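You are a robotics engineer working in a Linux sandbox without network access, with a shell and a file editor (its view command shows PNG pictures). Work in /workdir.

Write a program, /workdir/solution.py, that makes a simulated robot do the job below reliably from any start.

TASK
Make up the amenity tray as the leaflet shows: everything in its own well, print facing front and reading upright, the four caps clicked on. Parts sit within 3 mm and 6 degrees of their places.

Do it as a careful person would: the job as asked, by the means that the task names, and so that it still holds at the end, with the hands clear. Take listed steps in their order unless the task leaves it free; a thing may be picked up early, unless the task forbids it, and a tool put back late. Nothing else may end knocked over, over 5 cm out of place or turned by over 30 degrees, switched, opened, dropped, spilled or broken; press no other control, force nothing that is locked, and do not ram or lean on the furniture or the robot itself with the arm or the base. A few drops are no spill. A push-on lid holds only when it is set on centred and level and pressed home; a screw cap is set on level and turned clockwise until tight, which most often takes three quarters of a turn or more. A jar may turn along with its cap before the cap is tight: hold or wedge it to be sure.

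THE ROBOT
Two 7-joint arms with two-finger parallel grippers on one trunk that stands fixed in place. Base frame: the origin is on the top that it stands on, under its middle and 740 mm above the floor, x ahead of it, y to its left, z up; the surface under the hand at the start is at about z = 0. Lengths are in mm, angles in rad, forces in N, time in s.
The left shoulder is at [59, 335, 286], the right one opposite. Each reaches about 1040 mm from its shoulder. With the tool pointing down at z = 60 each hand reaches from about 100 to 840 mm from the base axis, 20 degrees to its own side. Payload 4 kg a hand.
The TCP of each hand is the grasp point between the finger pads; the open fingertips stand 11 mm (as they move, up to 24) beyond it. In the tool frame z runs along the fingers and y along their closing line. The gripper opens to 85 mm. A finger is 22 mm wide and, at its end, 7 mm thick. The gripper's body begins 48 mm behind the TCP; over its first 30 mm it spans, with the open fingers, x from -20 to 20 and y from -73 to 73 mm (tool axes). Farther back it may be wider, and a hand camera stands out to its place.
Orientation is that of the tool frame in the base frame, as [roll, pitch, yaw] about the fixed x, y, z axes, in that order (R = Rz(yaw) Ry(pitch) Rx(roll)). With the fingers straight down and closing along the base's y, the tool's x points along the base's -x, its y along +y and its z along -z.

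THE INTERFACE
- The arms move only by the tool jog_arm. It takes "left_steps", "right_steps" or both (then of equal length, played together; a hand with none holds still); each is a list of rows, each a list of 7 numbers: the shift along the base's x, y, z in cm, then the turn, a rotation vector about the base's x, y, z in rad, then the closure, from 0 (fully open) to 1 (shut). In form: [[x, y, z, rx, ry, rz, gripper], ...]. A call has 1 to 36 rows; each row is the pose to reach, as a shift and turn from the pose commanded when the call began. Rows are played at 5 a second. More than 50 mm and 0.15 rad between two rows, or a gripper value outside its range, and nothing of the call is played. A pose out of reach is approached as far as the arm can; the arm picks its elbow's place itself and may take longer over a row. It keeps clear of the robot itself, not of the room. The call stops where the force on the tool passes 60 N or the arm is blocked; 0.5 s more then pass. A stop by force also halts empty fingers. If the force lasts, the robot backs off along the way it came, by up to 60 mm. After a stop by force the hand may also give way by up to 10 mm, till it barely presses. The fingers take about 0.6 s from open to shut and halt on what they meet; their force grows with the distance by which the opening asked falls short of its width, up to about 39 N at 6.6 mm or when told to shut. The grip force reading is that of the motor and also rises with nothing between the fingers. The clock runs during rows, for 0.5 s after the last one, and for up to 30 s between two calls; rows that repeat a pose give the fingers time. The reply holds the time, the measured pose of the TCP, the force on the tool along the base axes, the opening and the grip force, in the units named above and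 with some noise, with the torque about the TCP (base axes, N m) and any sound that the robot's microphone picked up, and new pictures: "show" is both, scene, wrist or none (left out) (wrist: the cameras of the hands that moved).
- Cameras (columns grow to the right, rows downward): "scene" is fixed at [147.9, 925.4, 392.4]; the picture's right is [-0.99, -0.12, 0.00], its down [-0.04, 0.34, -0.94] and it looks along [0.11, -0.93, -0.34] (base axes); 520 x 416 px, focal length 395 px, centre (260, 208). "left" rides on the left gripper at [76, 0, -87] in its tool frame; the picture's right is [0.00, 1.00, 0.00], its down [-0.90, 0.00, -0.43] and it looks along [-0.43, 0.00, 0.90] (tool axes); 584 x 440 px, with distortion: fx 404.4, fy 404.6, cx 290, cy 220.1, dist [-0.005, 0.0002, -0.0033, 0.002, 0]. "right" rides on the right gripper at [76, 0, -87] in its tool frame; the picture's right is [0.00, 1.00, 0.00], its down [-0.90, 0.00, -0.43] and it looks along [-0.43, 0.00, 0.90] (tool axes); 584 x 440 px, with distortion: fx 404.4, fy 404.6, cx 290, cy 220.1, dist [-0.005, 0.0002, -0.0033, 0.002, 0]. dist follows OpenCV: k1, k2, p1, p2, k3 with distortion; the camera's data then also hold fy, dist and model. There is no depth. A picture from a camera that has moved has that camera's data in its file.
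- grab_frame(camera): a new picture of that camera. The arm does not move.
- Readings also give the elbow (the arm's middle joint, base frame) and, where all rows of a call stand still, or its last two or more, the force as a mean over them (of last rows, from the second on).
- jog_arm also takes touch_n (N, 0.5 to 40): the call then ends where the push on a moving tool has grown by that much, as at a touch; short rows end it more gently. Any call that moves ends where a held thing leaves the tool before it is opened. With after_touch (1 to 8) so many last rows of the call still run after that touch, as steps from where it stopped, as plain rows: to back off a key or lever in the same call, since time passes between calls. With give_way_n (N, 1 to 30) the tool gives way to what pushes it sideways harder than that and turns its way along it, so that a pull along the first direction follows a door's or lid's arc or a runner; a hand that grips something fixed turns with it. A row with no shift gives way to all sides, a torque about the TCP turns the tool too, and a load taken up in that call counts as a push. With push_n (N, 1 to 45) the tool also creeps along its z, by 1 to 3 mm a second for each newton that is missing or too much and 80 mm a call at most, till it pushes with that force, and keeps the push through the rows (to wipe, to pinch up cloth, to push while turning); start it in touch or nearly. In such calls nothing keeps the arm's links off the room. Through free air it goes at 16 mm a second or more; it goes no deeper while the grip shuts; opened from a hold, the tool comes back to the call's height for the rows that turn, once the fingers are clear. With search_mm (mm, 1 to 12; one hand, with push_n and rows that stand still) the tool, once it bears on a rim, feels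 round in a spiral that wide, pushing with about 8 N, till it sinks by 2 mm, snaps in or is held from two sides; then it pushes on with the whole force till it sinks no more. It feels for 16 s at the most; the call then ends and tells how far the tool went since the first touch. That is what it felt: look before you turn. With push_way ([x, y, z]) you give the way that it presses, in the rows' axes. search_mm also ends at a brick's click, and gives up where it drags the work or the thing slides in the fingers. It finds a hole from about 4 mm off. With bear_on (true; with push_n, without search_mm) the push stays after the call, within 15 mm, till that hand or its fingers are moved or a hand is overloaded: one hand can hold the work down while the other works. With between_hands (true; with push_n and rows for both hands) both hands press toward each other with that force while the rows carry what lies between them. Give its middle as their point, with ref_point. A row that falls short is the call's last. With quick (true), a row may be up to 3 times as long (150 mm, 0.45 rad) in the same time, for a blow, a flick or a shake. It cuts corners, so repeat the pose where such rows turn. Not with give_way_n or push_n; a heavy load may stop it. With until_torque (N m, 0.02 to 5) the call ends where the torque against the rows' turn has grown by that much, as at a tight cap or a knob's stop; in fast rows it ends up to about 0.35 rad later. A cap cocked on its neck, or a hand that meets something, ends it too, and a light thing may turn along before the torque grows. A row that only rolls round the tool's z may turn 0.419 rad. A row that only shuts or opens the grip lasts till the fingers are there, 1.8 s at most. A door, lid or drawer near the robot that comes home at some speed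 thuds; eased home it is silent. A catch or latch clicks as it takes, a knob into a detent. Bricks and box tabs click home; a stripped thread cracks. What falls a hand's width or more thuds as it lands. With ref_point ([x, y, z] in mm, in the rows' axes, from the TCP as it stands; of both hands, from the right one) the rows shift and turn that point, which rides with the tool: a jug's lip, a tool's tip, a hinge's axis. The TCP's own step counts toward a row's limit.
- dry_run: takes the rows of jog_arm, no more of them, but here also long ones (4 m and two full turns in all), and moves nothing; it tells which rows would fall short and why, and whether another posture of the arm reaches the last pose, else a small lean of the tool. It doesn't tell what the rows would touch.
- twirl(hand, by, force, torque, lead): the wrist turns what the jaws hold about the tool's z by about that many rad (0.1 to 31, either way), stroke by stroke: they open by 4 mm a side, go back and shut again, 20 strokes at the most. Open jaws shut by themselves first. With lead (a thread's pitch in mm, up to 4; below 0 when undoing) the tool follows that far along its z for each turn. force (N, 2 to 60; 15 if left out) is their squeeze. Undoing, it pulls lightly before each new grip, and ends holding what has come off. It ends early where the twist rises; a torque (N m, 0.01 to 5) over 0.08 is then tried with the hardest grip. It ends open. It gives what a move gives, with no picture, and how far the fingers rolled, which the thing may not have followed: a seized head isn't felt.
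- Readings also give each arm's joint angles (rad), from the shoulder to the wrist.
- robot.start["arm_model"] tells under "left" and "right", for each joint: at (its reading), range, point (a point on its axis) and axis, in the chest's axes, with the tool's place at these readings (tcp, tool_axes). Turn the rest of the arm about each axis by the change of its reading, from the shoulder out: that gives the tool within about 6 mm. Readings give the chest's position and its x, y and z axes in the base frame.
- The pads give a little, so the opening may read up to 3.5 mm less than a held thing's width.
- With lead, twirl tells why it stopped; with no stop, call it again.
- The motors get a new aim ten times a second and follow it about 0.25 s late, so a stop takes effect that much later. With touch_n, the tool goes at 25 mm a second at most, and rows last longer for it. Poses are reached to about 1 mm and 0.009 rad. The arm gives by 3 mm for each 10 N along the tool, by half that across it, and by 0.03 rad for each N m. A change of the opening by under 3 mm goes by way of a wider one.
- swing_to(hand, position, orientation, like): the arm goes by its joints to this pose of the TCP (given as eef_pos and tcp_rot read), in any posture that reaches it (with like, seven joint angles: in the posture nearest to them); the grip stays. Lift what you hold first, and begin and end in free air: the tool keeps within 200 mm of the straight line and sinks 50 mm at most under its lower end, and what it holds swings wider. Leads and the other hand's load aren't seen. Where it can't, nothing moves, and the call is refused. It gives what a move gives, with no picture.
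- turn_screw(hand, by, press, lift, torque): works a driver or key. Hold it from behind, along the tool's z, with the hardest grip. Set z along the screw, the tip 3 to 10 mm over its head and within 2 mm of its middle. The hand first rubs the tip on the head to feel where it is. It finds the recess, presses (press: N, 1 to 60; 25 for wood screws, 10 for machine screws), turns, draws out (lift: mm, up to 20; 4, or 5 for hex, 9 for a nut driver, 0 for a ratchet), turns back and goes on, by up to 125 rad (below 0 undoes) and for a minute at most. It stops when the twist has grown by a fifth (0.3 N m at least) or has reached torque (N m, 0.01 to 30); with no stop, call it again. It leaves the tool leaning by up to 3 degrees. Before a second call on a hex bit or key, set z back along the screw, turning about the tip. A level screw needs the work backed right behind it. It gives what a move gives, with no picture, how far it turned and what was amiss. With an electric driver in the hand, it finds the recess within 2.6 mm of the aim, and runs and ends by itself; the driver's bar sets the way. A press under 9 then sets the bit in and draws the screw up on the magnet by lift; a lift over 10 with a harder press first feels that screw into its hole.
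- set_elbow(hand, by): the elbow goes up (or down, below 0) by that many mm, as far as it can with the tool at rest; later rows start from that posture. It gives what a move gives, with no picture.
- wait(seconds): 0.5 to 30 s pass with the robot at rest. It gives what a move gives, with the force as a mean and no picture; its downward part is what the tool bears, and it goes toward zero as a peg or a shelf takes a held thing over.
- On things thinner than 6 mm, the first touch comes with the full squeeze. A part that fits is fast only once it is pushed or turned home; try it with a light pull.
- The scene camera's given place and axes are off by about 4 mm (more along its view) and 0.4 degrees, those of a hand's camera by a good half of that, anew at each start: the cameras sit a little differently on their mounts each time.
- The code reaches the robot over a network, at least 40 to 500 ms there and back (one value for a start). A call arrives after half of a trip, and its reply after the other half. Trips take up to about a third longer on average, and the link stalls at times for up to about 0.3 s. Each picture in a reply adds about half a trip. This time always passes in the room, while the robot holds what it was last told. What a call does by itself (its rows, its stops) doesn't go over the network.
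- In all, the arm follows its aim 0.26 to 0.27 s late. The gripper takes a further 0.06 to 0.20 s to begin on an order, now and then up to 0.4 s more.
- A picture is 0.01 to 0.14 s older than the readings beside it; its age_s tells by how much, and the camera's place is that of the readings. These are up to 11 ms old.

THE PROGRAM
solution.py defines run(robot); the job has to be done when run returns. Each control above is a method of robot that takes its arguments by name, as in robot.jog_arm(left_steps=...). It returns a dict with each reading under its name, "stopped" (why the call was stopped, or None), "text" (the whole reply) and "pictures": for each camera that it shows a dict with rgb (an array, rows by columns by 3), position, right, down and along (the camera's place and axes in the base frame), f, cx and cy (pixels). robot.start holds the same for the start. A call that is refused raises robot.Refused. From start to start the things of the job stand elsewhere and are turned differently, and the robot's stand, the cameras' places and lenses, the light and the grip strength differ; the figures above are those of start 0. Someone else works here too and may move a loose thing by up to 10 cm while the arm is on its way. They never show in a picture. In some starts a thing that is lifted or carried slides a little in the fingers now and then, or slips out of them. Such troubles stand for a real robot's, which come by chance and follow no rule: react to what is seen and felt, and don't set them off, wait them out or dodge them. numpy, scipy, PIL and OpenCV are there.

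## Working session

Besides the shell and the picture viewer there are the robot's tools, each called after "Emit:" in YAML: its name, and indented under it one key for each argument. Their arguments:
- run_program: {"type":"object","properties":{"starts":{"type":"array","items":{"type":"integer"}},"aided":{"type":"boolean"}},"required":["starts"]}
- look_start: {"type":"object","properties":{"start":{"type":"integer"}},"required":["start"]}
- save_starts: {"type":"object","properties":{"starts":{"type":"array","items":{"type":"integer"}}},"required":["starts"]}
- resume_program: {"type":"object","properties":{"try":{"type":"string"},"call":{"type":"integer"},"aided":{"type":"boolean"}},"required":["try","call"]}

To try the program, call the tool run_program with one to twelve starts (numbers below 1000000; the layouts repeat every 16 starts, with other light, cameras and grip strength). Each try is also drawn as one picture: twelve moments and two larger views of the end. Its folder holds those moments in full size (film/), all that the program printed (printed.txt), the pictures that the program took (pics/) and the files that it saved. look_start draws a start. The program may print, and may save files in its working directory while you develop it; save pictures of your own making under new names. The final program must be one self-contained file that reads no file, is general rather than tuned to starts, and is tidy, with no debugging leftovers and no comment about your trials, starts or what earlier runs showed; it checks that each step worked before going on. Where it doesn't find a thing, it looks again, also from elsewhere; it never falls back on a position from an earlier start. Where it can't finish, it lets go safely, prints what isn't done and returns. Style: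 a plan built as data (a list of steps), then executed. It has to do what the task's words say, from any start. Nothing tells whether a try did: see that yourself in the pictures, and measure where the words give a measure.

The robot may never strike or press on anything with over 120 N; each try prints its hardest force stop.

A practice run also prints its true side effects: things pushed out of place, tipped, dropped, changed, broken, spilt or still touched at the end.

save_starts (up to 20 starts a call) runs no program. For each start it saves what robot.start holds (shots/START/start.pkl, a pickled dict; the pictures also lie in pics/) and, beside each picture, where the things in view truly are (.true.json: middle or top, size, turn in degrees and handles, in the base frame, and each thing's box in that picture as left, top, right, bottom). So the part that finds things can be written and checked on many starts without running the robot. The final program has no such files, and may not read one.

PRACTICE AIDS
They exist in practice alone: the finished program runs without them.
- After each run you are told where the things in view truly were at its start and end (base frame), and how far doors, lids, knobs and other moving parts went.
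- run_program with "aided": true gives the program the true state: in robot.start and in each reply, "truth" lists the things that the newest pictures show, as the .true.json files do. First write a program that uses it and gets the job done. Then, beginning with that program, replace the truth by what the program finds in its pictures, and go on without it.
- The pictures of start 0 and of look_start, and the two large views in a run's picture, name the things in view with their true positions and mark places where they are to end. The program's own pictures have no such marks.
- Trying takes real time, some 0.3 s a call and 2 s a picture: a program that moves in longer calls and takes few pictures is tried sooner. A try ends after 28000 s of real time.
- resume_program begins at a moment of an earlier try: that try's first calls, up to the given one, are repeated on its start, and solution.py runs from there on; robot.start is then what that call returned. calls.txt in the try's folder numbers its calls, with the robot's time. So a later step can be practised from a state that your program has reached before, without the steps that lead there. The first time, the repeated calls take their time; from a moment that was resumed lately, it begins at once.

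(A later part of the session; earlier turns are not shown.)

Emit:
run_program:
  starts: [102,103,104,105,106,107,108,109,110,111,112,113]
  aided: false

```text
start 102: the program ran to its end; ended at 1012 s after 479 calls; force stops 0; side effects: none; picture: runs/028_start102/film.png
truly, at the start (base frame, mm): amenity tray middle [294.0, -162.0, 9.0], turned -92.0 degrees; little shampoo bottle middle [116.0, -134.0, 36.0], turned 93.0 degrees; little conditioner bottle middle [515.0, 322.0, 36.0], turned 82.0 degrees; little bath gel bottle middle [108.0, 254.0, 36.0], turned 77.0 degrees; little body lotion bottle middle [441.0, -42.0, 36.0], turned -118.0 degrees; tooth glass middle [206.0, -605.0, 43.0], turned -22.0 degrees; tooth glass middle [582.0, -548.0, 43.0], turned -6.0 degrees; blue dental kit middle [196.0, 143.0, 13.0], turned -142.0 degrees; white dental kit middle [398.0, 175.0, 13.0], turned -69.0 degrees; cotton pads box middle [321.0, -614.0, 28.0], turned -132.0 degrees; china soap dish middle [480.0, -433.0, 13.0], turned 46.0 degrees; yellow soap middle [260.0, -451.0, 11.0], turned 116.0 degrees; welcome card middle [444.0, -185.0, 38.0], turned -112.0 degrees; little black cap middle [314.0, 179.0, 8.0], turned -82.0 degrees; little black cap middle [301.0, 128.0, 8.0], turned 106.0 degrees; little black cap middle [305.0, 352.0, 8.0], turned 75.0 degrees
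truly, at the end (base frame, mm): amenity tray middle [294.0, -162.0, 9.0], turned -92.0 degrees; little shampoo bottle middle [356.0, 6.0, 42.0], turned -93.0 degrees; little conditioner bottle middle [355.0, -40.0, 42.0], turned -93.0 degrees; little bath gel bottle middle [354.0, -85.0, 42.0], turned -92.0 degrees; little body lotion bottle middle [354.0, -132.0, 42.0], turned -93.0 degrees; tooth glass middle [340.0, -321.0, 49.0], turned -23.0 degrees; tooth glass middle [342.0, -248.0, 49.0], turned 37.0 degrees; blue dental kit middle [284.0, -61.0, 19.0], turned -92.0 degrees; white dental kit middle [233.0, -61.0, 19.0], turned -92.0 degrees; shower cap box middle [273.0, -311.0, 34.0], turned -92.0 degrees; cotton pads box middle [223.0, -311.0, 34.0], turned -92.0 degrees; china soap dish middle [251.0, -216.0, 19.0], turned 88.0 degrees; yellow soap middle [250.0, -217.0, 33.0], turned 89.0 degrees; welcome card middle [359.0, -183.0, 41.0], turned -91.0 degrees; little black cap middle [356.0, 6.0, 75.0], turned -100.0 degrees; little black cap middle [355.0, -40.0, 75.0], turned 105.0 degrees
The tray is made up.

start 103: the program ran to its end; ended at 959 s after 499 calls; force stops 0; side effects: none; picture: runs/028_start103/film.png
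truly, at the start (base frame, mm): amenity tray middle [347.0, -121.0, 9.0], turned -92.0 degrees; little shampoo bottle middle [419.0, 251.0, 36.0], turned -174.0 degrees; little conditioner bottle middle [495.0, 358.0, 36.0], turned -133.0 degrees; little bath gel bottle middle [484.0, -43.0, 36.0], turned -52.0 degrees; little body lotion bottle middle [208.0, 373.0, 36.0], turned 32.0 degrees; tooth glass middle [470.0, -574.0, 43.0], turned -101.0 degrees; tooth glass middle [275.0, -631.0, 43.0], turned -110.0 degrees; blue dental kit middle [659.0, 70.0, 13.0], turned -40.0 degrees; white dental kit middle [437.0, 143.0, 13.0], turned 173.0 degrees; shower cap box middle [206.0, -525.0, 28.0], turned 176.0 degrees; cotton pads box middle [471.0, -457.0, 28.0], turned 57.0 degrees; china soap dish middle [307.0, -521.0, 13.0], turned 103.0 degrees; yellow soap middle [299.0, -384.0, 11.0], turned 180.0 degrees; welcome card middle [507.0, -189.0, 38.0], turned -86.0 degrees; little black cap middle [182.0, 154.0, 8.0], turned 65.0 degrees; little black cap middle [286.0, 197.0, 8.0], turned 110.0 degrees
truly, at the end (base frame, mm): amenity tray middle [347.0, -121.0, 9.0], turned -91.0 degrees; little shampoo bottle middle [409.0, 47.0, 42.0], turned -92.0 degrees; little conditioner bottle middle [409.0, 2.0, 42.0], turned -91.0 degrees; little bath gel bottle middle [407.0, -45.0, 42.0], turned -91.0 degrees; little body lotion bottle middle [405.0, -92.0, 42.0], turned -92.0 degrees; tooth glass middle [394.0, -279.0, 49.0], turned -102.0 degrees; tooth glass middle [395.0, -206.0, 49.0], turned -48.0 degrees; blue dental kit middle [338.0, -21.0, 19.0], turned -91.0 degrees; white dental kit middle [285.0, -19.0, 19.0], turned -91.0 degrees; shower cap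 box middle [324.0, -270.0, 34.0], turned -92.0 degrees; cotton pads box middle [275.0, -270.0, 34.0], turned -92.0 degrees; china soap dish middle [302.0, -176.0, 19.0], turned 89.0 degrees; yellow soap middle [302.0, -176.0, 33.0], turned -91.0 degrees; welcome card middle [412.0, -144.0, 41.0], turned -92.0 degrees; little black cap middle [405.0, -92.0, 75.0], turned 56.0 degrees; little black cap middle [407.0, -45.0, 75.0], turned 179.0 degrees
body lotion: its print is not to the front
The tray is made up.

start 104: the program ran to its end; ended at 1030 s after 500 calls; force stops 0; side effects: none; picture: runs/028_start104/film.png
truly, at the start (base frame, mm): amenity tray middle [337.0, -76.0, 9.0], turned -93.0 degrees; little shampoo bottle middle [481.0, 19.0, 36.0], turned -126.0 degrees; little conditioner bottle middle [497.0, 269.0, 36.0], turned -146.0 degrees; little bath gel bottle middle [372.0, 227.0, 36.0], turned 80.0 degrees; little body lotion bottle middle [482.0, 88.0, 36.0], turned 58.0 degrees; tooth glass middle [532.0, -303.0, 43.0], turned -176.0 degrees; tooth glass middle [78.0, -486.0, 43.0], turned 14.0 degrees; blue dental kit middle [566.0, 313.0, 13.0], turned 90.0 degrees; white dental kit middle [145.0, 136.0, 13.0], turned 87.0 degrees; cotton pads box middle [210.0, -371.0, 28.0], turned -130.0 degrees; china soap dish middle [367.0, -384.0, 13.0], turned 66.0 degrees; yellow soap middle [324.0, -555.0, 11.0], turned 32.0 degrees; welcome card middle [499.0, -203.0, 38.0], turned -91.0 degrees; little black cap middle [201.0, 207.0, 8.0], turned -122.0 degrees; little black cap middle [239.0, 284.0, 8.0], turned -14.0 degrees; little black cap middle [274.0, 394.0, 8.0], turned 108.0 degrees
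truly, at the end (base frame, mm): amenity tray middle [337.0, -76.0, 9.0], turned -93.0 degrees; little shampoo bottle middle [404.0, 90.0, 42.0], turned -93.0 degrees; little conditioner bottle middle [401.0, 46.0, 42.0], turned -94.0 degrees; little bath gel bottle middle [399.0, -1.0, 42.0], turned -92.0 degrees; little body lotion bottle middle [396.0, -48.0, 42.0], turned -93.0 degrees; tooth glass middle [384.0, -164.0, 49.0], turned 151.0 degrees; tooth glass middle [379.0, -236.0, 49.0], turned -155.0 degrees; blue dental kit middle [329.0, 24.0, 19.0], turned -93.0 degrees; white dental kit middle [279.0, 28.0, 19.0], turned -93.0 degrees; shower cap box middle [311.0, -225.0, 34.0], turned -93.0 degrees; cotton pads box middle [261.0, -222.0, 34.0], turned -93.0 degrees; china soap dish middle [291.0, -129.0, 19.0], turned -93.0 degrees; yellow soap middle [291.0, -129.0, 33.0], turned -93.0 degrees; welcome card middle [402.0, -99.0, 41.0], turned -93.0 degrees; little black cap middle [396.0, -48.0, 75.0], turned -79.0 degrees; little black cap middle [401.0, 46.0, 75.0], turned -107.0 degrees
blue dental kit: it is not between the fingers
blue dental kit: it is no longer where it was
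The tray is made up.

start 105: the program ran to its end; ended at 953 s after 436 calls; force stops 0; side effects: none; picture: runs/028_start105/film.png
truly, at the start (base frame, mm): amenity tray middle [276.0, -83.0, 9.0], turned -100.0 degrees; little shampoo bottle middle [501.0, -17.0, 36.0], turned -96.0 degrees; little conditioner bottle middle [368.0, 188.0, 36.0], turned 178.0 degrees; little bath gel bottle middle [209.0, 307.0, 36.0], turned 10.0 degrees; little body lotion bottle middle [357.0, 405.0, 36.0], turned 48.0 degrees; tooth glass middle [434.0, -373.0, 43.0], turned 126.0 degrees; tooth glass middle [574.0, -351.0, 43.0], turned 41.0 degrees; blue dental kit middle [597.0, 277.0, 13.0], turned 121.0 degrees; white dental kit middle [495.0, 104.0, 13.0], turned -92.0 degrees; shower cap box middle [470.0, -598.0, 28.0], turned 39.0 degrees; cotton pads box middle [301.0, -452.0, 28.0], turned 44.0 degrees; china soap dish middle [199.0, -377.0, 13.0], turned 158.0 degrees; yellow soap middle [226.0, -542.0, 11.0], turned -161.0 degrees; welcome card middle [446.0, -165.0, 38.0], turned -99.0 degrees; little black cap middle [404.0, 341.0, 8.0], turned 104.0 degrees; little black cap middle [277.0, 301.0, 8.0], turned 82.0 degrees
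truly, at the end (base frame, mm): amenity tray middle [276.0, -83.0, 9.0], turned -100.0 degrees; little shampoo bottle middle [363.0, 74.0, 42.0], turned -100.0 degrees; little conditioner bottle middle [356.0, 29.0, 42.0], turned -97.0 degrees; little bath gel bottle middle [348.0, -17.0, 42.0], turned -100.0 degrees; little body lotion bottle middle [339.0, -63.0, 42.0], turned -101.0 degrees; tooth glass middle [309.0, -175.0, 49.0], turned 101.0 degrees; tooth glass middle [298.0, -247.0, 49.0], turned 46.0 degrees; blue dental kit middle [282.0, 17.0, 19.0], turned -100.0 degrees; white dental kit middle [231.0, 27.0, 19.0], turned -101.0 degrees; shower cap box middle [232.0, -229.0, 34.0], turned -100.0 degrees; cotton pads box middle [182.0, -220.0, 34.0], turned -100.0 degrees; china soap dish middle [225.0, -130.0, 19.0], turned -100.0 degrees; yellow soap middle [226.0, -131.0, 33.0], turned -100.0 degrees; welcome card middle [337.0, -116.0, 41.0], turned -101.0 degrees; little black cap middle [348.0, -17.0, 75.0], turned 109.0 degrees; little black cap middle [339.0, -63.0, 75.0], turned -24.0 degrees
The tray is made up.

start 106: the program ran to its end; ended at 1153 s after 525 calls; force stops 0; side effects: none; picture: runs/028_start106/film.png
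truly, at the start (base frame, mm): amenity tray middle [298.0, -292.0, 9.0], turned -106.0 degrees; little shampoo bottle middle [478.0, -34.0, 36.0], turned 38.0 degrees; little conditioner bottle middle [157.0, 11.0, 36.0], turned 43.0 degrees; little bath gel bottle middle [327.0, -3.0, 36.0], turned 41.0 degrees; little body lotion bottle middle [90.0, 182.0, 36.0], turned -178.0 degrees; tooth glass middle [490.0, -498.0, 43.0], turned 85.0 degrees; tooth glass middle [370.0, -745.0, 43.0], turned 59.0 degrees; blue dental kit middle [552.0, 75.0, 13.0], turned -92.0 degrees; white dental kit middle [448.0, 133.0, 13.0], turned 60.0 degrees; cotton pads box middle [641.0, -532.0, 28.0], turned -88.0 degrees; china soap dish middle [87.0, -471.0, 13.0], turned -178.0 degrees; yellow soap middle [399.0, -566.0, 11.0], turned -117.0 degrees; welcome card middle [485.0, -251.0, 38.0], turned -82.0 degrees; little black cap middle [237.0, 46.0, 8.0], turned 76.0 degrees; little black cap middle [265.0, 101.0, 8.0], turned 95.0 degrees; little black cap middle [326.0, 163.0, 8.0], turned 59.0 degrees
truly, at the end (base frame, mm): amenity tray middle [298.0, -292.0, 9.0], turned -106.0 degrees; little shampoo bottle middle [400.0, -145.0, 42.0], turned -106.0 degrees; little conditioner bottle middle [388.0, -189.0, 42.0], turned -106.0 degrees; little bath gel bottle middle [375.0, -233.0, 42.0], turned -106.0 degrees; little body lotion bottle middle [363.0, -276.0, 42.0], turned -106.0 degrees; tooth glass middle [322.0, -387.0, 49.0], turned 99.0 degrees; tooth glass middle [304.0, -455.0, 49.0], turned 72.0 degrees; blue dental kit middle [314.0, -192.0, 19.0], turned -106.0 degrees; white dental kit middle [264.0, -178.0, 19.0], turned -105.0 degrees; shower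 cap box middle [239.0, -431.0, 34.0], turned -105.0 degrees; cotton pads box middle [191.0, -418.0, 34.0], turned -106.0 degrees; china soap dish middle [242.0, -334.0, 19.0], turned -106.0 degrees; yellow soap middle [242.0, -335.0, 33.0], turned -105.0 degrees; welcome card middle [356.0, -329.0, 41.0], turned -106.0 degrees; little black cap middle [375.0, -233.0, 75.0], turned 76.0 degrees; little black cap middle [363.0, -276.0, 75.0], turned -173.0 degrees
cap of the body lotion: it is not between the fingers
cap of the body lotion: it is no longer where it was
The tray is made up.

start 107: the program ran to its end; ended at 1020 s after 456 calls; force stops 0; side effects: none; picture: runs/028_start107/film.png
truly, at the start (base frame, mm): amenity tray middle [247.0, -159.0, 9.0], turned -89.0 degrees; little shampoo bottle middle [128.0, 218.0, 36.0], turned -37.0 degrees; little conditioner bottle middle [388.0, -43.0, 36.0], turned -47.0 degrees; little bath gel bottle middle [455.0, -34.0, 36.0], turned 39.0 degrees; little body lotion bottle middle [352.0, 332.0, 36.0], turned -161.0 degrees; tooth glass middle [294.0, -618.0, 43.0], turned -155.0 degrees; tooth glass middle [377.0, -421.0, 43.0], turned 78.0 degrees; blue dental kit middle [557.0, 253.0, 13.0], turned 126.0 degrees; white dental kit middle [378.0, 161.0, 13.0], turned -77.0 degrees; shower cap box middle [180.0, -495.0, 28.0], turned -147.0 degrees; cotton pads box middle [479.0, -588.0, 28.0], turned 135.0 degrees; china soap dish middle [266.0, -496.0, 13.0], turned -101.0 degrees; yellow soap middle [566.0, -475.0, 11.0], turned -62.0 degrees; welcome card middle [412.0, -271.0, 38.0], turned -80.0 degrees; little black cap middle [124.0, 128.0, 8.0], turned 65.0 degrees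; little black cap middle [221.0, 187.0, 8.0], turned 57.0 degrees
truly, at the end (base frame, mm): amenity tray middle [248.0, -159.0, 9.0], turned -89.0 degrees; little shampoo bottle middle [303.0, 11.0, 42.0], turned -89.0 degrees; little conditioner bottle middle [304.0, -34.0, 42.0], turned -90.0 degrees; little bath gel bottle middle [304.0, -80.0, 42.0], turned -88.0 degrees; little body lotion bottle middle [306.0, -127.0, 42.0], turned -89.0 degrees; tooth glass middle [300.0, -242.0, 49.0], turned -94.0 degrees; tooth glass middle [300.0, -315.0, 49.0], turned 79.0 degrees; blue dental kit middle [235.0, -60.0, 19.0], turned -89.0 degrees; white dental kit middle [182.0, -59.0, 19.0], turned -89.0 degrees; shower cap box middle [232.0, -308.0, 34.0], turned -89.0 degrees; cotton pads box middle [181.0, -311.0, 34.0], turned -89.0 degrees; china soap dish middle [207.0, -214.0, 19.0], turned -89.0 degrees; yellow soap middle [207.0, -213.0, 33.0], turned 90.0 degrees; welcome card middle [314.0, -178.0, 41.0], turned -89.0 degrees; little black cap middle [304.0, -80.0, 75.0], turned 68.0 degrees; little black cap middle [306.0, -127.0, 75.0], turned 59.0 degrees
The tray is made up.

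start 108: the program ran to its end; ended at 1380 s after 565 calls; force stops 0; side effects: none; picture: runs/028_start108/film.png
truly, at the start (base frame, mm): amenity tray middle [348.0, 130.0, 9.0], turned -91.0 degrees; little conditioner bottle middle [57.0, 511.0, 36.0], turned -137.0 degrees; little bath gel bottle middle [120.0, 493.0, 36.0], turned 94.0 degrees; little body lotion bottle middle [343.0, 433.0, 36.0], turned -153.0 degrees; tooth glass middle [604.0, -230.0, 43.0], turned -17.0 degrees; tooth glass middle [195.0, -91.0, 43.0], turned 32.0 degrees; blue dental kit middle [546.0, 544.0, 13.0], turned -42.0 degrees; white dental kit middle [429.0, 458.0, 13.0], turned -102.0 degrees; shower cap box middle [466.0, -180.0, 28.0], turned 110.0 degrees; cotton pads box middle [316.0, -151.0, 28.0], turned -86.0 degrees; china soap dish middle [549.0, -67.0, 13.0], turned 88.0 degrees; yellow soap middle [63.0, -182.0, 11.0], turned -129.0 degrees; welcome card middle [489.0, 56.0, 38.0], turned -88.0 degrees; little black cap middle [263.0, 563.0, 8.0], turned 112.0 degrees; little black cap middle [175.0, 601.0, 8.0], turned 108.0 degrees; little black cap middle [396.0, 641.0, 8.0], turned 92.0 degrees
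truly, at the end (base frame, mm): amenity tray middle [348.0, 130.0, 9.0], turned -91.0 degrees; little shampoo bottle middle [408.0, 299.0, 42.0], turned -92.0 degrees; little conditioner bottle middle [408.0, 254.0, 42.0], turned -91.0 degrees; little bath gel bottle middle [407.0, 207.0, 42.0], turned -90.0 degrees; little body lotion bottle middle [406.0, 161.0, 42.0], turned -91.0 degrees; tooth glass middle [396.0, -27.0, 49.0], turned -17.0 degrees; tooth glass middle [397.0, 45.0, 49.0], turned 32.0 degrees; blue dental kit middle [337.0, 230.0, 19.0], turned -91.0 degrees; white dental kit middle [285.0, 232.0, 19.0], turned -91.0 degrees; shower cap box middle [327.0, -19.0, 34.0], turned -91.0 degrees; cotton pads box middle [278.0, -20.0, 34.0], turned -91.0 degrees; china soap dish middle [305.0, 76.0, 19.0], turned 90.0 degrees; yellow soap middle [305.0, 77.0, 33.0], turned 90.0 degrees; welcome card middle [413.0, 110.0, 41.0], turned -90.0 degrees; little black cap middle [406.0, 161.0, 75.0], turned 76.0 degrees; little black cap middle [408.0, 254.0, 75.0], turned 112.0 degrees
white dental kit: it is not between the fingers
white dental kit: it is no longer where it was
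bath gel: its print is not to the front
The tray is made up.

start 109: the program ran to its end; ended at 1179 s after 544 calls; force stops 0; side effects: none; picture: runs/028_start109/film.png
truly, at the start (base frame, mm): amenity tray middle [321.0, 53.0, 9.0], turned -89.0 degrees; little shampoo bottle middle [447.0, 338.0, 36.0], turned 86.0 degrees; little conditioner bottle middle [160.0, 107.0, 36.0], turned 119.0 degrees; little bath gel bottle middle [167.0, 540.0, 36.0], turned -143.0 degrees; little body lotion bottle middle [392.0, 428.0, 36.0], turned 140.0 degrees; tooth glass middle [422.0, -320.0, 43.0], turned -99.0 degrees; tooth glass middle [350.0, -432.0, 43.0], turned -57.0 degrees; blue dental kit middle [480.0, 153.0, 13.0], turned -106.0 degrees; white dental kit middle [219.0, 310.0, 13.0], turned -168.0 degrees; shower cap box middle [325.0, -274.0, 28.0], turned -113.0 degrees; cotton pads box middle [511.0, -243.0, 28.0], turned -66.0 degrees; welcome card middle [504.0, -30.0, 38.0], turned -70.0 degrees; little black cap middle [365.0, 373.0, 8.0], turned 60.0 degrees; little black cap middle [422.0, 481.0, 8.0], turned 98.0 degrees; little black cap middle [185.0, 437.0, 8.0], turned 83.0 degrees; little black cap middle [474.0, 524.0, 8.0], turned -111.0 degrees
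truly, at the end (base frame, mm): amenity tray middle [321.0, 53.0, 9.0], turned -89.0 degrees; little shampoo bottle middle [376.0, 223.0, 42.0], turned -89.0 degrees; little conditioner bottle middle [377.0, 178.0, 42.0], turned -90.0 degrees; little bath gel bottle middle [377.0, 132.0, 42.0], turned -89.0 degrees; little body lotion bottle middle [378.0, 85.0, 42.0], turned -89.0 degrees; tooth glass middle [372.0, -32.0, 49.0], turned -128.0 degrees; tooth glass middle [373.0, -104.0, 49.0], turned -56.0 degrees; blue dental kit middle [307.0, 153.0, 19.0], turned -89.0 degrees; white dental kit middle [255.0, 151.0, 19.0], turned -89.0 degrees; shower cap box middle [305.0, -98.0, 34.0], turned -89.0 degrees; cotton pads box middle [255.0, -99.0, 34.0], turned -89.0 degrees; china soap dish middle [279.0, -3.0, 19.0], turned 91.0 degrees; yellow soap middle [280.0, -5.0, 33.0], turned 91.0 degrees; welcome card middle [387.0, 34.0, 41.0], turned -89.0 degrees; little black cap middle [376.0, 223.0, 75.0], turned 137.0 degrees; little black cap middle [377.0, 178.0, 75.0], turned 99.0 degrees
The tray is made up.

start 110: the program ran to its end; ended at 1312 s after 562 calls; force stops 0; side effects: none; picture: runs/028_start110/film.png
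truly, at the start (base frame, mm): amenity tray middle [351.0, -82.0, 9.0], turned -85.0 degrees; little shampoo bottle middle [131.0, 141.0, 36.0], turned -174.0 degrees; little conditioner bottle middle [424.0, 189.0, 36.0], turned -90.0 degrees; little bath gel bottle middle [171.0, -192.0, 36.0], turned 96.0 degrees; little body lotion bottle middle [187.0, 238.0, 36.0], turned 24.0 degrees; tooth glass middle [57.0, -461.0, 43.0], turned -78.0 degrees; tooth glass middle [617.0, -367.0, 43.0], turned -13.0 degrees; blue dental kit middle [180.0, 433.0, 13.0], turned 161.0 degrees; white dental kit middle [504.0, 124.0, 13.0], turned 90.0 degrees; shower cap box middle [272.0, -381.0, 28.0], turned 12.0 degrees; cotton pads box middle [420.0, -412.0, 28.0], turned -132.0 degrees; china soap dish middle [178.0, -331.0, 13.0], turned -85.0 degrees; yellow soap middle [545.0, -495.0, 11.0], turned -94.0 degrees; welcome card middle [511.0, -191.0, 38.0], turned -86.0 degrees; little black cap middle [383.0, 278.0, 8.0], turned -158.0 degrees; little black cap middle [279.0, 198.0, 8.0], turned 67.0 degrees
truly, at the end (base frame, mm): amenity tray middle [351.0, -82.0, 9.0], turned -85.0 degrees; little shampoo bottle middle [394.0, 91.0, 42.0], turned -85.0 degrees; little conditioner bottle middle [398.0, 45.0, 42.0], turned -85.0 degrees; little bath gel bottle middle [402.0, 0.0, 42.0], turned -85.0 degrees; little body lotion bottle middle [407.0, -46.0, 42.0], turned -86.0 degrees; tooth glass middle [415.0, -235.0, 49.0], turned -67.0 degrees; tooth glass middle [407.0, -163.0, 49.0], turned 21.0 degrees; blue dental kit middle [330.0, 17.0, 19.0], turned -85.0 degrees; white dental kit middle [280.0, 11.0, 19.0], turned -85.0 degrees; shower cap box middle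 [347.0, -234.0, 34.0], turned -85.0 degrees; cotton pads box middle [297.0, -239.0, 34.0], turned -85.0 degrees; china soap dish middle [313.0, -140.0, 19.0], turned 95.0 degrees; yellow soap middle [313.0, -140.0, 33.0], turned -86.0 degrees; welcome card middle [419.0, -98.0, 41.0], turned -85.0 degrees; little black cap middle [394.0, 91.0, 75.0], turned -152.0 degrees; little black cap middle [398.0, 45.0, 75.0], turned 28.0 degrees
right glass: it is no longer where it was
right glass: stopped in row 15 (right hand): the held thing left the tool; the commanded pose is now the measured one
blue dental kit: something is in the way
The tray is made up.

start 111: the program ran to its end; ended at 931 s after 467 calls; force stops 0; side effects: none; picture: runs/028_start111/film.png
truly, at the start (base frame, mm): amenity tray middle [260.0, -202.0, 9.0], turned -90.0 degrees; little shampoo bottle middle [423.0, 78.0, 36.0], turned -71.0 degrees; little conditioner bottle middle [446.0, -222.0, 36.0], turned -165.0 degrees; little bath gel bottle middle [416.0, 320.0, 36.0], turned -148.0 degrees; little body lotion bottle middle [227.0, 364.0, 36.0], turned -48.0 degrees; tooth glass middle [413.0, -461.0, 43.0], turned -35.0 degrees; tooth glass middle [201.0, -493.0, 43.0], turned 115.0 degrees; blue dental kit middle [299.0, 82.0, 13.0], turned -158.0 degrees; white dental kit middle [31.0, 152.0, 13.0], turned 98.0 degrees; shower cap box middle [121.0, -542.0, 28.0], turned -46.0 degrees; cotton pads box middle [546.0, -461.0, 28.0], turned 132.0 degrees; china soap dish middle [404.0, -650.0, 13.0], turned -179.0 degrees; yellow soap middle [315.0, -699.0, 11.0], turned 168.0 degrees; welcome card middle [434.0, -344.0, 38.0], turned -100.0 degrees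; little black cap middle [176.0, 139.0, 8.0], turned 88.0 degrees; little black cap middle [405.0, 170.0, 8.0], turned 76.0 degrees
truly, at the end (base frame, mm): amenity tray middle [260.0, -202.0, 9.0], turned -90.0 degrees; little shampoo bottle middle [320.0, -32.0, 42.0], turned -91.0 degrees; little conditioner bottle middle [319.0, -78.0, 42.0], turned -91.0 degrees; little bath gel bottle middle [318.0, -124.0, 42.0], turned -90.0 degrees; little body lotion bottle middle [319.0, -172.0, 42.0], turned -91.0 degrees; blue dental kit middle [249.0, -102.0, 19.0], turned -91.0 degrees; white dental kit middle [196.0, -103.0, 19.0], turned -90.0 degrees; china soap dish middle [217.0, -258.0, 19.0], turned -90.0 degrees; yellow soap middle [217.0, -258.0, 33.0], turned -90.0 degrees; welcome card middle [326.0, -222.0, 41.0], turned -90.0 degrees; little black cap middle [319.0, -172.0, 75.0], turned 87.0 degrees; little black cap middle [320.0, -32.0, 75.0], turned 105.0 degrees; little black cap middle [318.0, -124.0, 75.0], turned 108.0 degrees; little black cap middle [319.0, -78.0, 75.0], turned -18.0 degrees
The tray is made up.

start 112: the program ran to its end; ended at 1241 s after 564 calls; force stops 0; side effects: none; picture: runs/028_start112/film.png
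truly, at the start (base frame, mm): amenity tray middle [342.0, -40.0, 9.0], turned -81.0 degrees; little shampoo bottle middle [516.0, 311.0, 36.0], turned 110.0 degrees; little conditioner bottle middle [355.0, 256.0, 36.0], turned 151.0 degrees; little bath gel bottle middle [442.0, 364.0, 36.0], turned 28.0 degrees; little body lotion bottle middle [507.0, 148.0, 36.0], turned -101.0 degrees; tooth glass middle [578.0, -282.0, 43.0], turned -180.0 degrees; tooth glass middle [572.0, -420.0, 43.0], turned 164.0 degrees; blue dental kit middle [592.0, 320.0, 13.0], turned 107.0 degrees; white dental kit middle [177.0, 371.0, 13.0], turned 93.0 degrees; shower cap box middle [109.0, -541.0, 28.0], turned 54.0 degrees; cotton pads box middle [228.0, -495.0, 28.0], turned -149.0 degrees; china soap dish middle [200.0, -318.0, 13.0], turned -56.0 degrees; yellow soap middle [355.0, -397.0, 11.0], turned -140.0 degrees; welcome card middle [504.0, -189.0, 38.0], turned -87.0 degrees; little black cap middle [242.0, 275.0, 8.0], turned 89.0 degrees; little black cap middle [430.0, 227.0, 8.0], turned 87.0 degrees
truly, at the end (base frame, mm): amenity tray middle [340.0, -40.0, 9.0], turned -81.0 degrees; little bath gel bottle middle [386.0, 46.0, 42.0], turned -80.0 degrees; little body lotion bottle middle [394.0, 1.0, 42.0], turned -82.0 degrees; tooth glass middle [403.0, -115.0, 49.0], turned 81.0 degrees; tooth glass middle [413.0, -186.0, 49.0], turned 158.0 degrees; blue dental kit middle [313.0, 56.0, 19.0], turned -81.0 degrees; white dental kit middle [262.0, 49.0, 19.0], turned -81.0 degrees; shower cap box middle [347.0, -192.0, 34.0], turned -81.0 degrees; cotton pads box middle [296.0, -198.0, 34.0], turned -81.0 degrees; china soap dish middle [307.0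, -102.0, 19.0], turned 99.0 degrees; yellow soap middle [307.0, -102.0, 33.0], turned 98.0 degrees; welcome card middle [408.0, -49.0, 41.0], turned -81.0 degrees; little black cap middle [394.0, 1.0, 75.0], turned 24.0 degrees
conditioner: its print is not to the front
conditioner: its print is not to the front
The tray is made up.

start 113: the program ran to its end; ended at 830 s after 430 calls; force stops 0; side effects: none; picture: runs/028_start113/film.png
truly, at the start (base frame, mm): amenity tray middle [343.0, -43.0, 9.0], turned -98.0 degrees; little shampoo bottle middle [415.0, 265.0, 36.0], turned -12.0 degrees; little conditioner bottle middle [214.0, 328.0, 36.0], turned 60.0 degrees; little bath gel bottle middle [159.0, 37.0, 36.0], turned 80.0 degrees; little body lotion bottle middle [502.0, 160.0, 36.0], turned -95.0 degrees; tooth glass middle [600.0, -427.0, 43.0], turned 69.0 degrees; blue dental kit middle [361.0, 491.0, 13.0], turned -165.0 degrees; white dental kit middle [539.0, 340.0, 13.0], turned 95.0 degrees; shower cap box middle [519.0, -421.0, 28.0], turned 3.0 degrees; cotton pads box middle [443.0, -366.0, 28.0], turned -109.0 degrees; china soap dish middle [161.0, -241.0, 13.0], turned 107.0 degrees; yellow soap middle [341.0, -405.0, 11.0], turned -152.0 degrees; welcome card middle [495.0, -150.0, 38.0], turned -90.0 degrees; little black cap middle [258.0, 213.0, 8.0], turned 88.0 degrees; little black cap middle [465.0, 298.0, 8.0], turned 116.0 degrees; little black cap middle [317.0, 328.0, 8.0], turned 83.0 degrees
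truly, at the end (base frame, mm): amenity tray middle [343.0, -43.0, 9.0], turned -98.0 degrees; little shampoo bottle middle [423.0, 118.0, 42.0], turned -97.0 degrees; little conditioner bottle middle [418.0, 73.0, 42.0], turned -99.0 degrees; little bath gel bottle middle [412.0, 27.0, 42.0], turned -98.0 degrees; little body lotion bottle middle [405.0, -20.0, 42.0], turned -98.0 degrees; tooth glass middle [382.0, -135.0, 49.0], turned 47.0 degrees; tooth glass middle [372.0, -206.0, 49.0], turned 5.0 degrees; blue dental kit middle [344.0, 58.0, 19.0], turned -98.0 degrees; white dental kit middle [292.0, 64.0, 19.0], turned -98.0 degrees; shower cap box middle [305.0, -190.0, 34.0], turned -98.0 degrees; cotton pads box middle [255.0, -182.0, 34.0], turned -98.0 degrees; china soap dish middle [294.0, -92.0, 19.0], turned -98.0 degrees; yellow soap middle [295.0, -91.0, 33.0], turned 82.0 degrees; welcome card middle [406.0, -72.0, 41.0], turned -97.0 degrees; little black cap middle [405.0, -20.0, 75.0], turned 81.0 degrees; little black cap middle [418.0, 73.0, 75.0], turned 122.0 degrees
The tray is made up.
```

```bash
cd /workdir && md5sum solution.py && ls runs | tail -15 && ls runs/028_start111 && cat pv.py && cat /tmp/q4.py && cat offp.py
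```

```text
63dc1dcd3d08b675594f670dbe288001  solution.py
027_start101
027_start95
027_start99
028_start102
028_start103
028_start104
028_start105
028_start106
028_start107
028_start108
028_start109
028_start110
028_start111
028_start112
028_start113
calls.txt
film
film.png
pics
printed.txt
solution.py
import sys,glob,cv2,numpy as np,json,os
d='runs/'+sys.argv[1]+'/pics/'
F=sorted([f for f in glob.glob(d+'*.png') if 'scene' not in f],key=lambda f:int(os.path.basename(f).split('_')[0]))
if sys.argv[2]=='l':
    for i,f in list(enumerate(F))[int(sys.argv[3]):int(sys.argv[4])]:
        j=json.load(open(f[:-3]+'json')); p=np.array(j['position']); a=np.array(j['along']); print(i,os.path.basename(f)[:-4],p.round(),(p+a*(30-p[2])/a[2])[:2].round(),end=' | ')
    sys.exit()
ims=[cv2.putText(cv2.imread(F[int(a)]),a+':'+os.path.basename(F[int(a)])[:-4],(5,25),0,.9,(0,255,255),2) for a in sys.argv[2:]]
C=4 if len(ims)>6 else 3
ims+=[ims[0]*0]*(-len(ims)%C)
cv2.imwrite('v/a.png',cv2.resize(np.vstack([np.hstack(ims[i:i+C]) for i in range(0,len(ims),C)]),None,fx=2.5/C,fy=2.5/C,interpolation=cv2.INTER_AREA))
import sys; sys.path.insert(0,'/workdir')
from offp import *
P=Pics('025_start95'); room=P.room; room.hand_over(P.arms['right']); P.placed(17); print(six(room.tray))
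for i in (113,119,123,124,127,128,129,-2,-1):
  v=P.view(i); room.sight_tray([v])
  for p in room.parts[15:]:
    pose,m=sighting(v,p,room.goal(p),room.solids(p),1.0); print(i,p.name[:6],round(m,2),round(m*.62,2),(pose-room.goal(p))[:2,3].round(1),round(colour_share(v,p,pose,room.solids(p)),2),end=' | ')
  print()
part=room.parts[16]; part.placed=False; part.pose=None; room.sight_parts(P.view(115)); held=inverse(P.view(116).tool)@part.pose
view=P.view(117,51.5); across = view.tool[:3, 1]
pinch = standing(0, 0, np.arctan2(-across[0], across[1]))
pinch[:3, 3] = carry(view.tool, Z * (fingertip(view.opening) - part.kind.bite))
pad = carry(view.tool, PAD + (0, view.opening / 2 - 1, fingertip(view.opening))); Q=[]
for s in range(0,30,5):
    q,sup=fit_part([view], part, shift(z=-s) @ view.tool @ held, pinch, (0.6, 0.4, 3, 0.003, 0.03, 0.004), []); Q.append(q)
    print(s,six(inverse(view.tool@held)@q).round(1),round(sup,2),round(height_support(view,part,q),2),round(clearance(carry(inverse(q), pad), 0, part.kind.solids),1),round(colour_share(view,part,q,[]),2))
cv2.imwrite('v/a.png',np.hstack([crop(view,part,[Q[0]],130,2),crop(view,part,[Q[3]],130,2,c=carry(Q[0],part.kind.shape.middle))]))
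"""views from the pics folder of a clean run"""
from off import *
import json,os
MOUNT=make_pose(Rotation.from_matrix(np.c_[[0,1,0],[-.9026,0,-.4305],[-.4305,0,.9026]]).as_matrix(),CAMERA)
class Pics:
    def __init__(s,run):
        s.F=sorted([f for f in glob.glob('/workdir/runs/'+run+'/pics/*.png') if 'scene' not in f],key=lambda f:int(os.path.basename(f).split('_')[0])); s.run=run
        R.start={f'{a}_{k}':[0,0,0] for a in SHOULDERS for k in('tcp_rot','eef_pos')}; s.arms={a:Arm(R,a) for a in SHOULDERS}
        k=sum(os.path.basename(f).startswith('000') for f in s.F)
        vs=[s.view(i) for i in range(k,k+18)]; s.room=Room(make_plan())
        for a in s.arms.values(): a.colour_cast=colour_cast([v for v in vs[:10] if v.arm is a])
        s.room.map_out(vs[:10])
        for a in list(s.arms.values())[::-1]: s.room.sight_tray([v for v in vs[10:] if v.arm is a],calibrate=True)
        s.survey=vs[:10]
    def view(s,i,w=85):
        f=s.F[i]; j=json.load(open(f[:-3]+'json')); side=f[:-4].split('_')[-1]; j['rgb']=cv2.imread(f)[...,::-1]
        T=make_pose(Rotation.from_matrix(np.c_[j['right'],j['down'],j['along']]).as_matrix(),j['position'])@inverse(MOUNT)
        a=s.arms[side]; a.reply={'pictures':{side:j},side+'_width':w,side+'_eef_pos':T[:3,3],side+'_tcp_rot':Rotation.from_matrix(T[:3,:3]).as_euler('xyz')}
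        v=View(a); v.r=a.reply; v.d='runs/'+s.run; v.i=i; return v
    def placed(s,n):
        for p in s.room.parts[:n]: p.pose=s.room.goal(p); p.placed=True
```

```bash
cd /workdir && cat runs/028_start111/printed.txt; echo ----; cat runs/028_start112/printed.txt; ls runs/028_start111/film; ls runs/028_start111/pics | tail -12
```

```text
The tray is made up.
----
conditioner: its print is not to the front
conditioner: its print is not to the front
The tray is made up.
00_0s.png
01_36s.png
02_64s.png
03_109s.png
04_158s.png
05_225s.png
06_282s.png
07_400s.png
08_553s.png
09_728s.png
10_810s.png
11_931s.png
505_right.json
505_right.png
508_right.json
508_right.png
511_right.json
511_right.png
514_right.json
514_right.png
516_right.json
516_right.png
518_right.json
518_right.png
```

View /workdir/runs/028_start111/film.png

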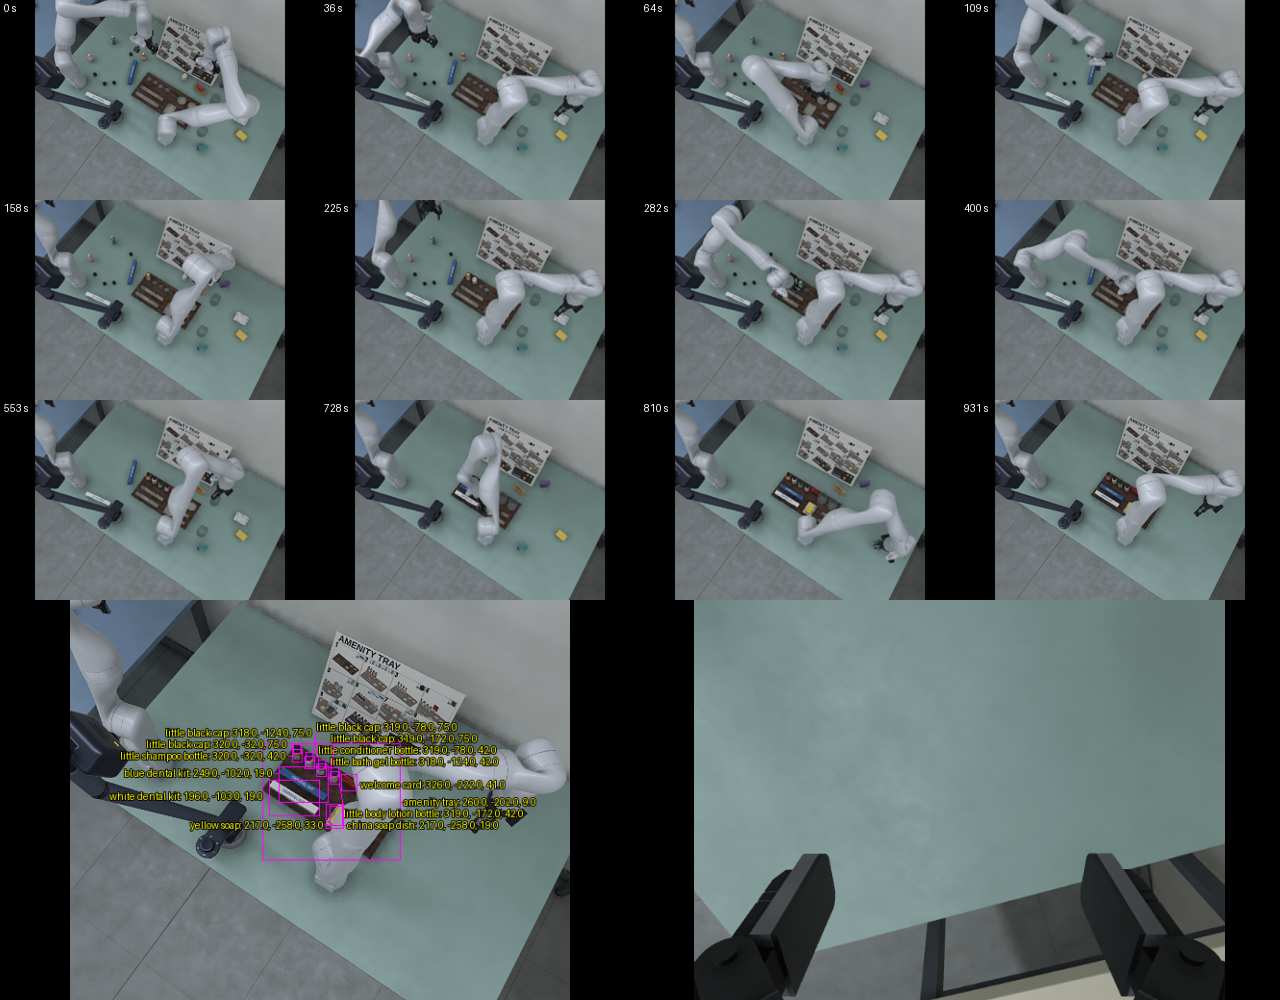

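```bash
cd /workdir && python pv.py 028_start111 -6 -5 -4 -3 -2 -1 && cp v/a.png v/e111.png && python pv.py 028_start112 -6 -5 -4 -3 -2 -1 && cp v/a.png v/e112.png
```

```text
(no output)
```

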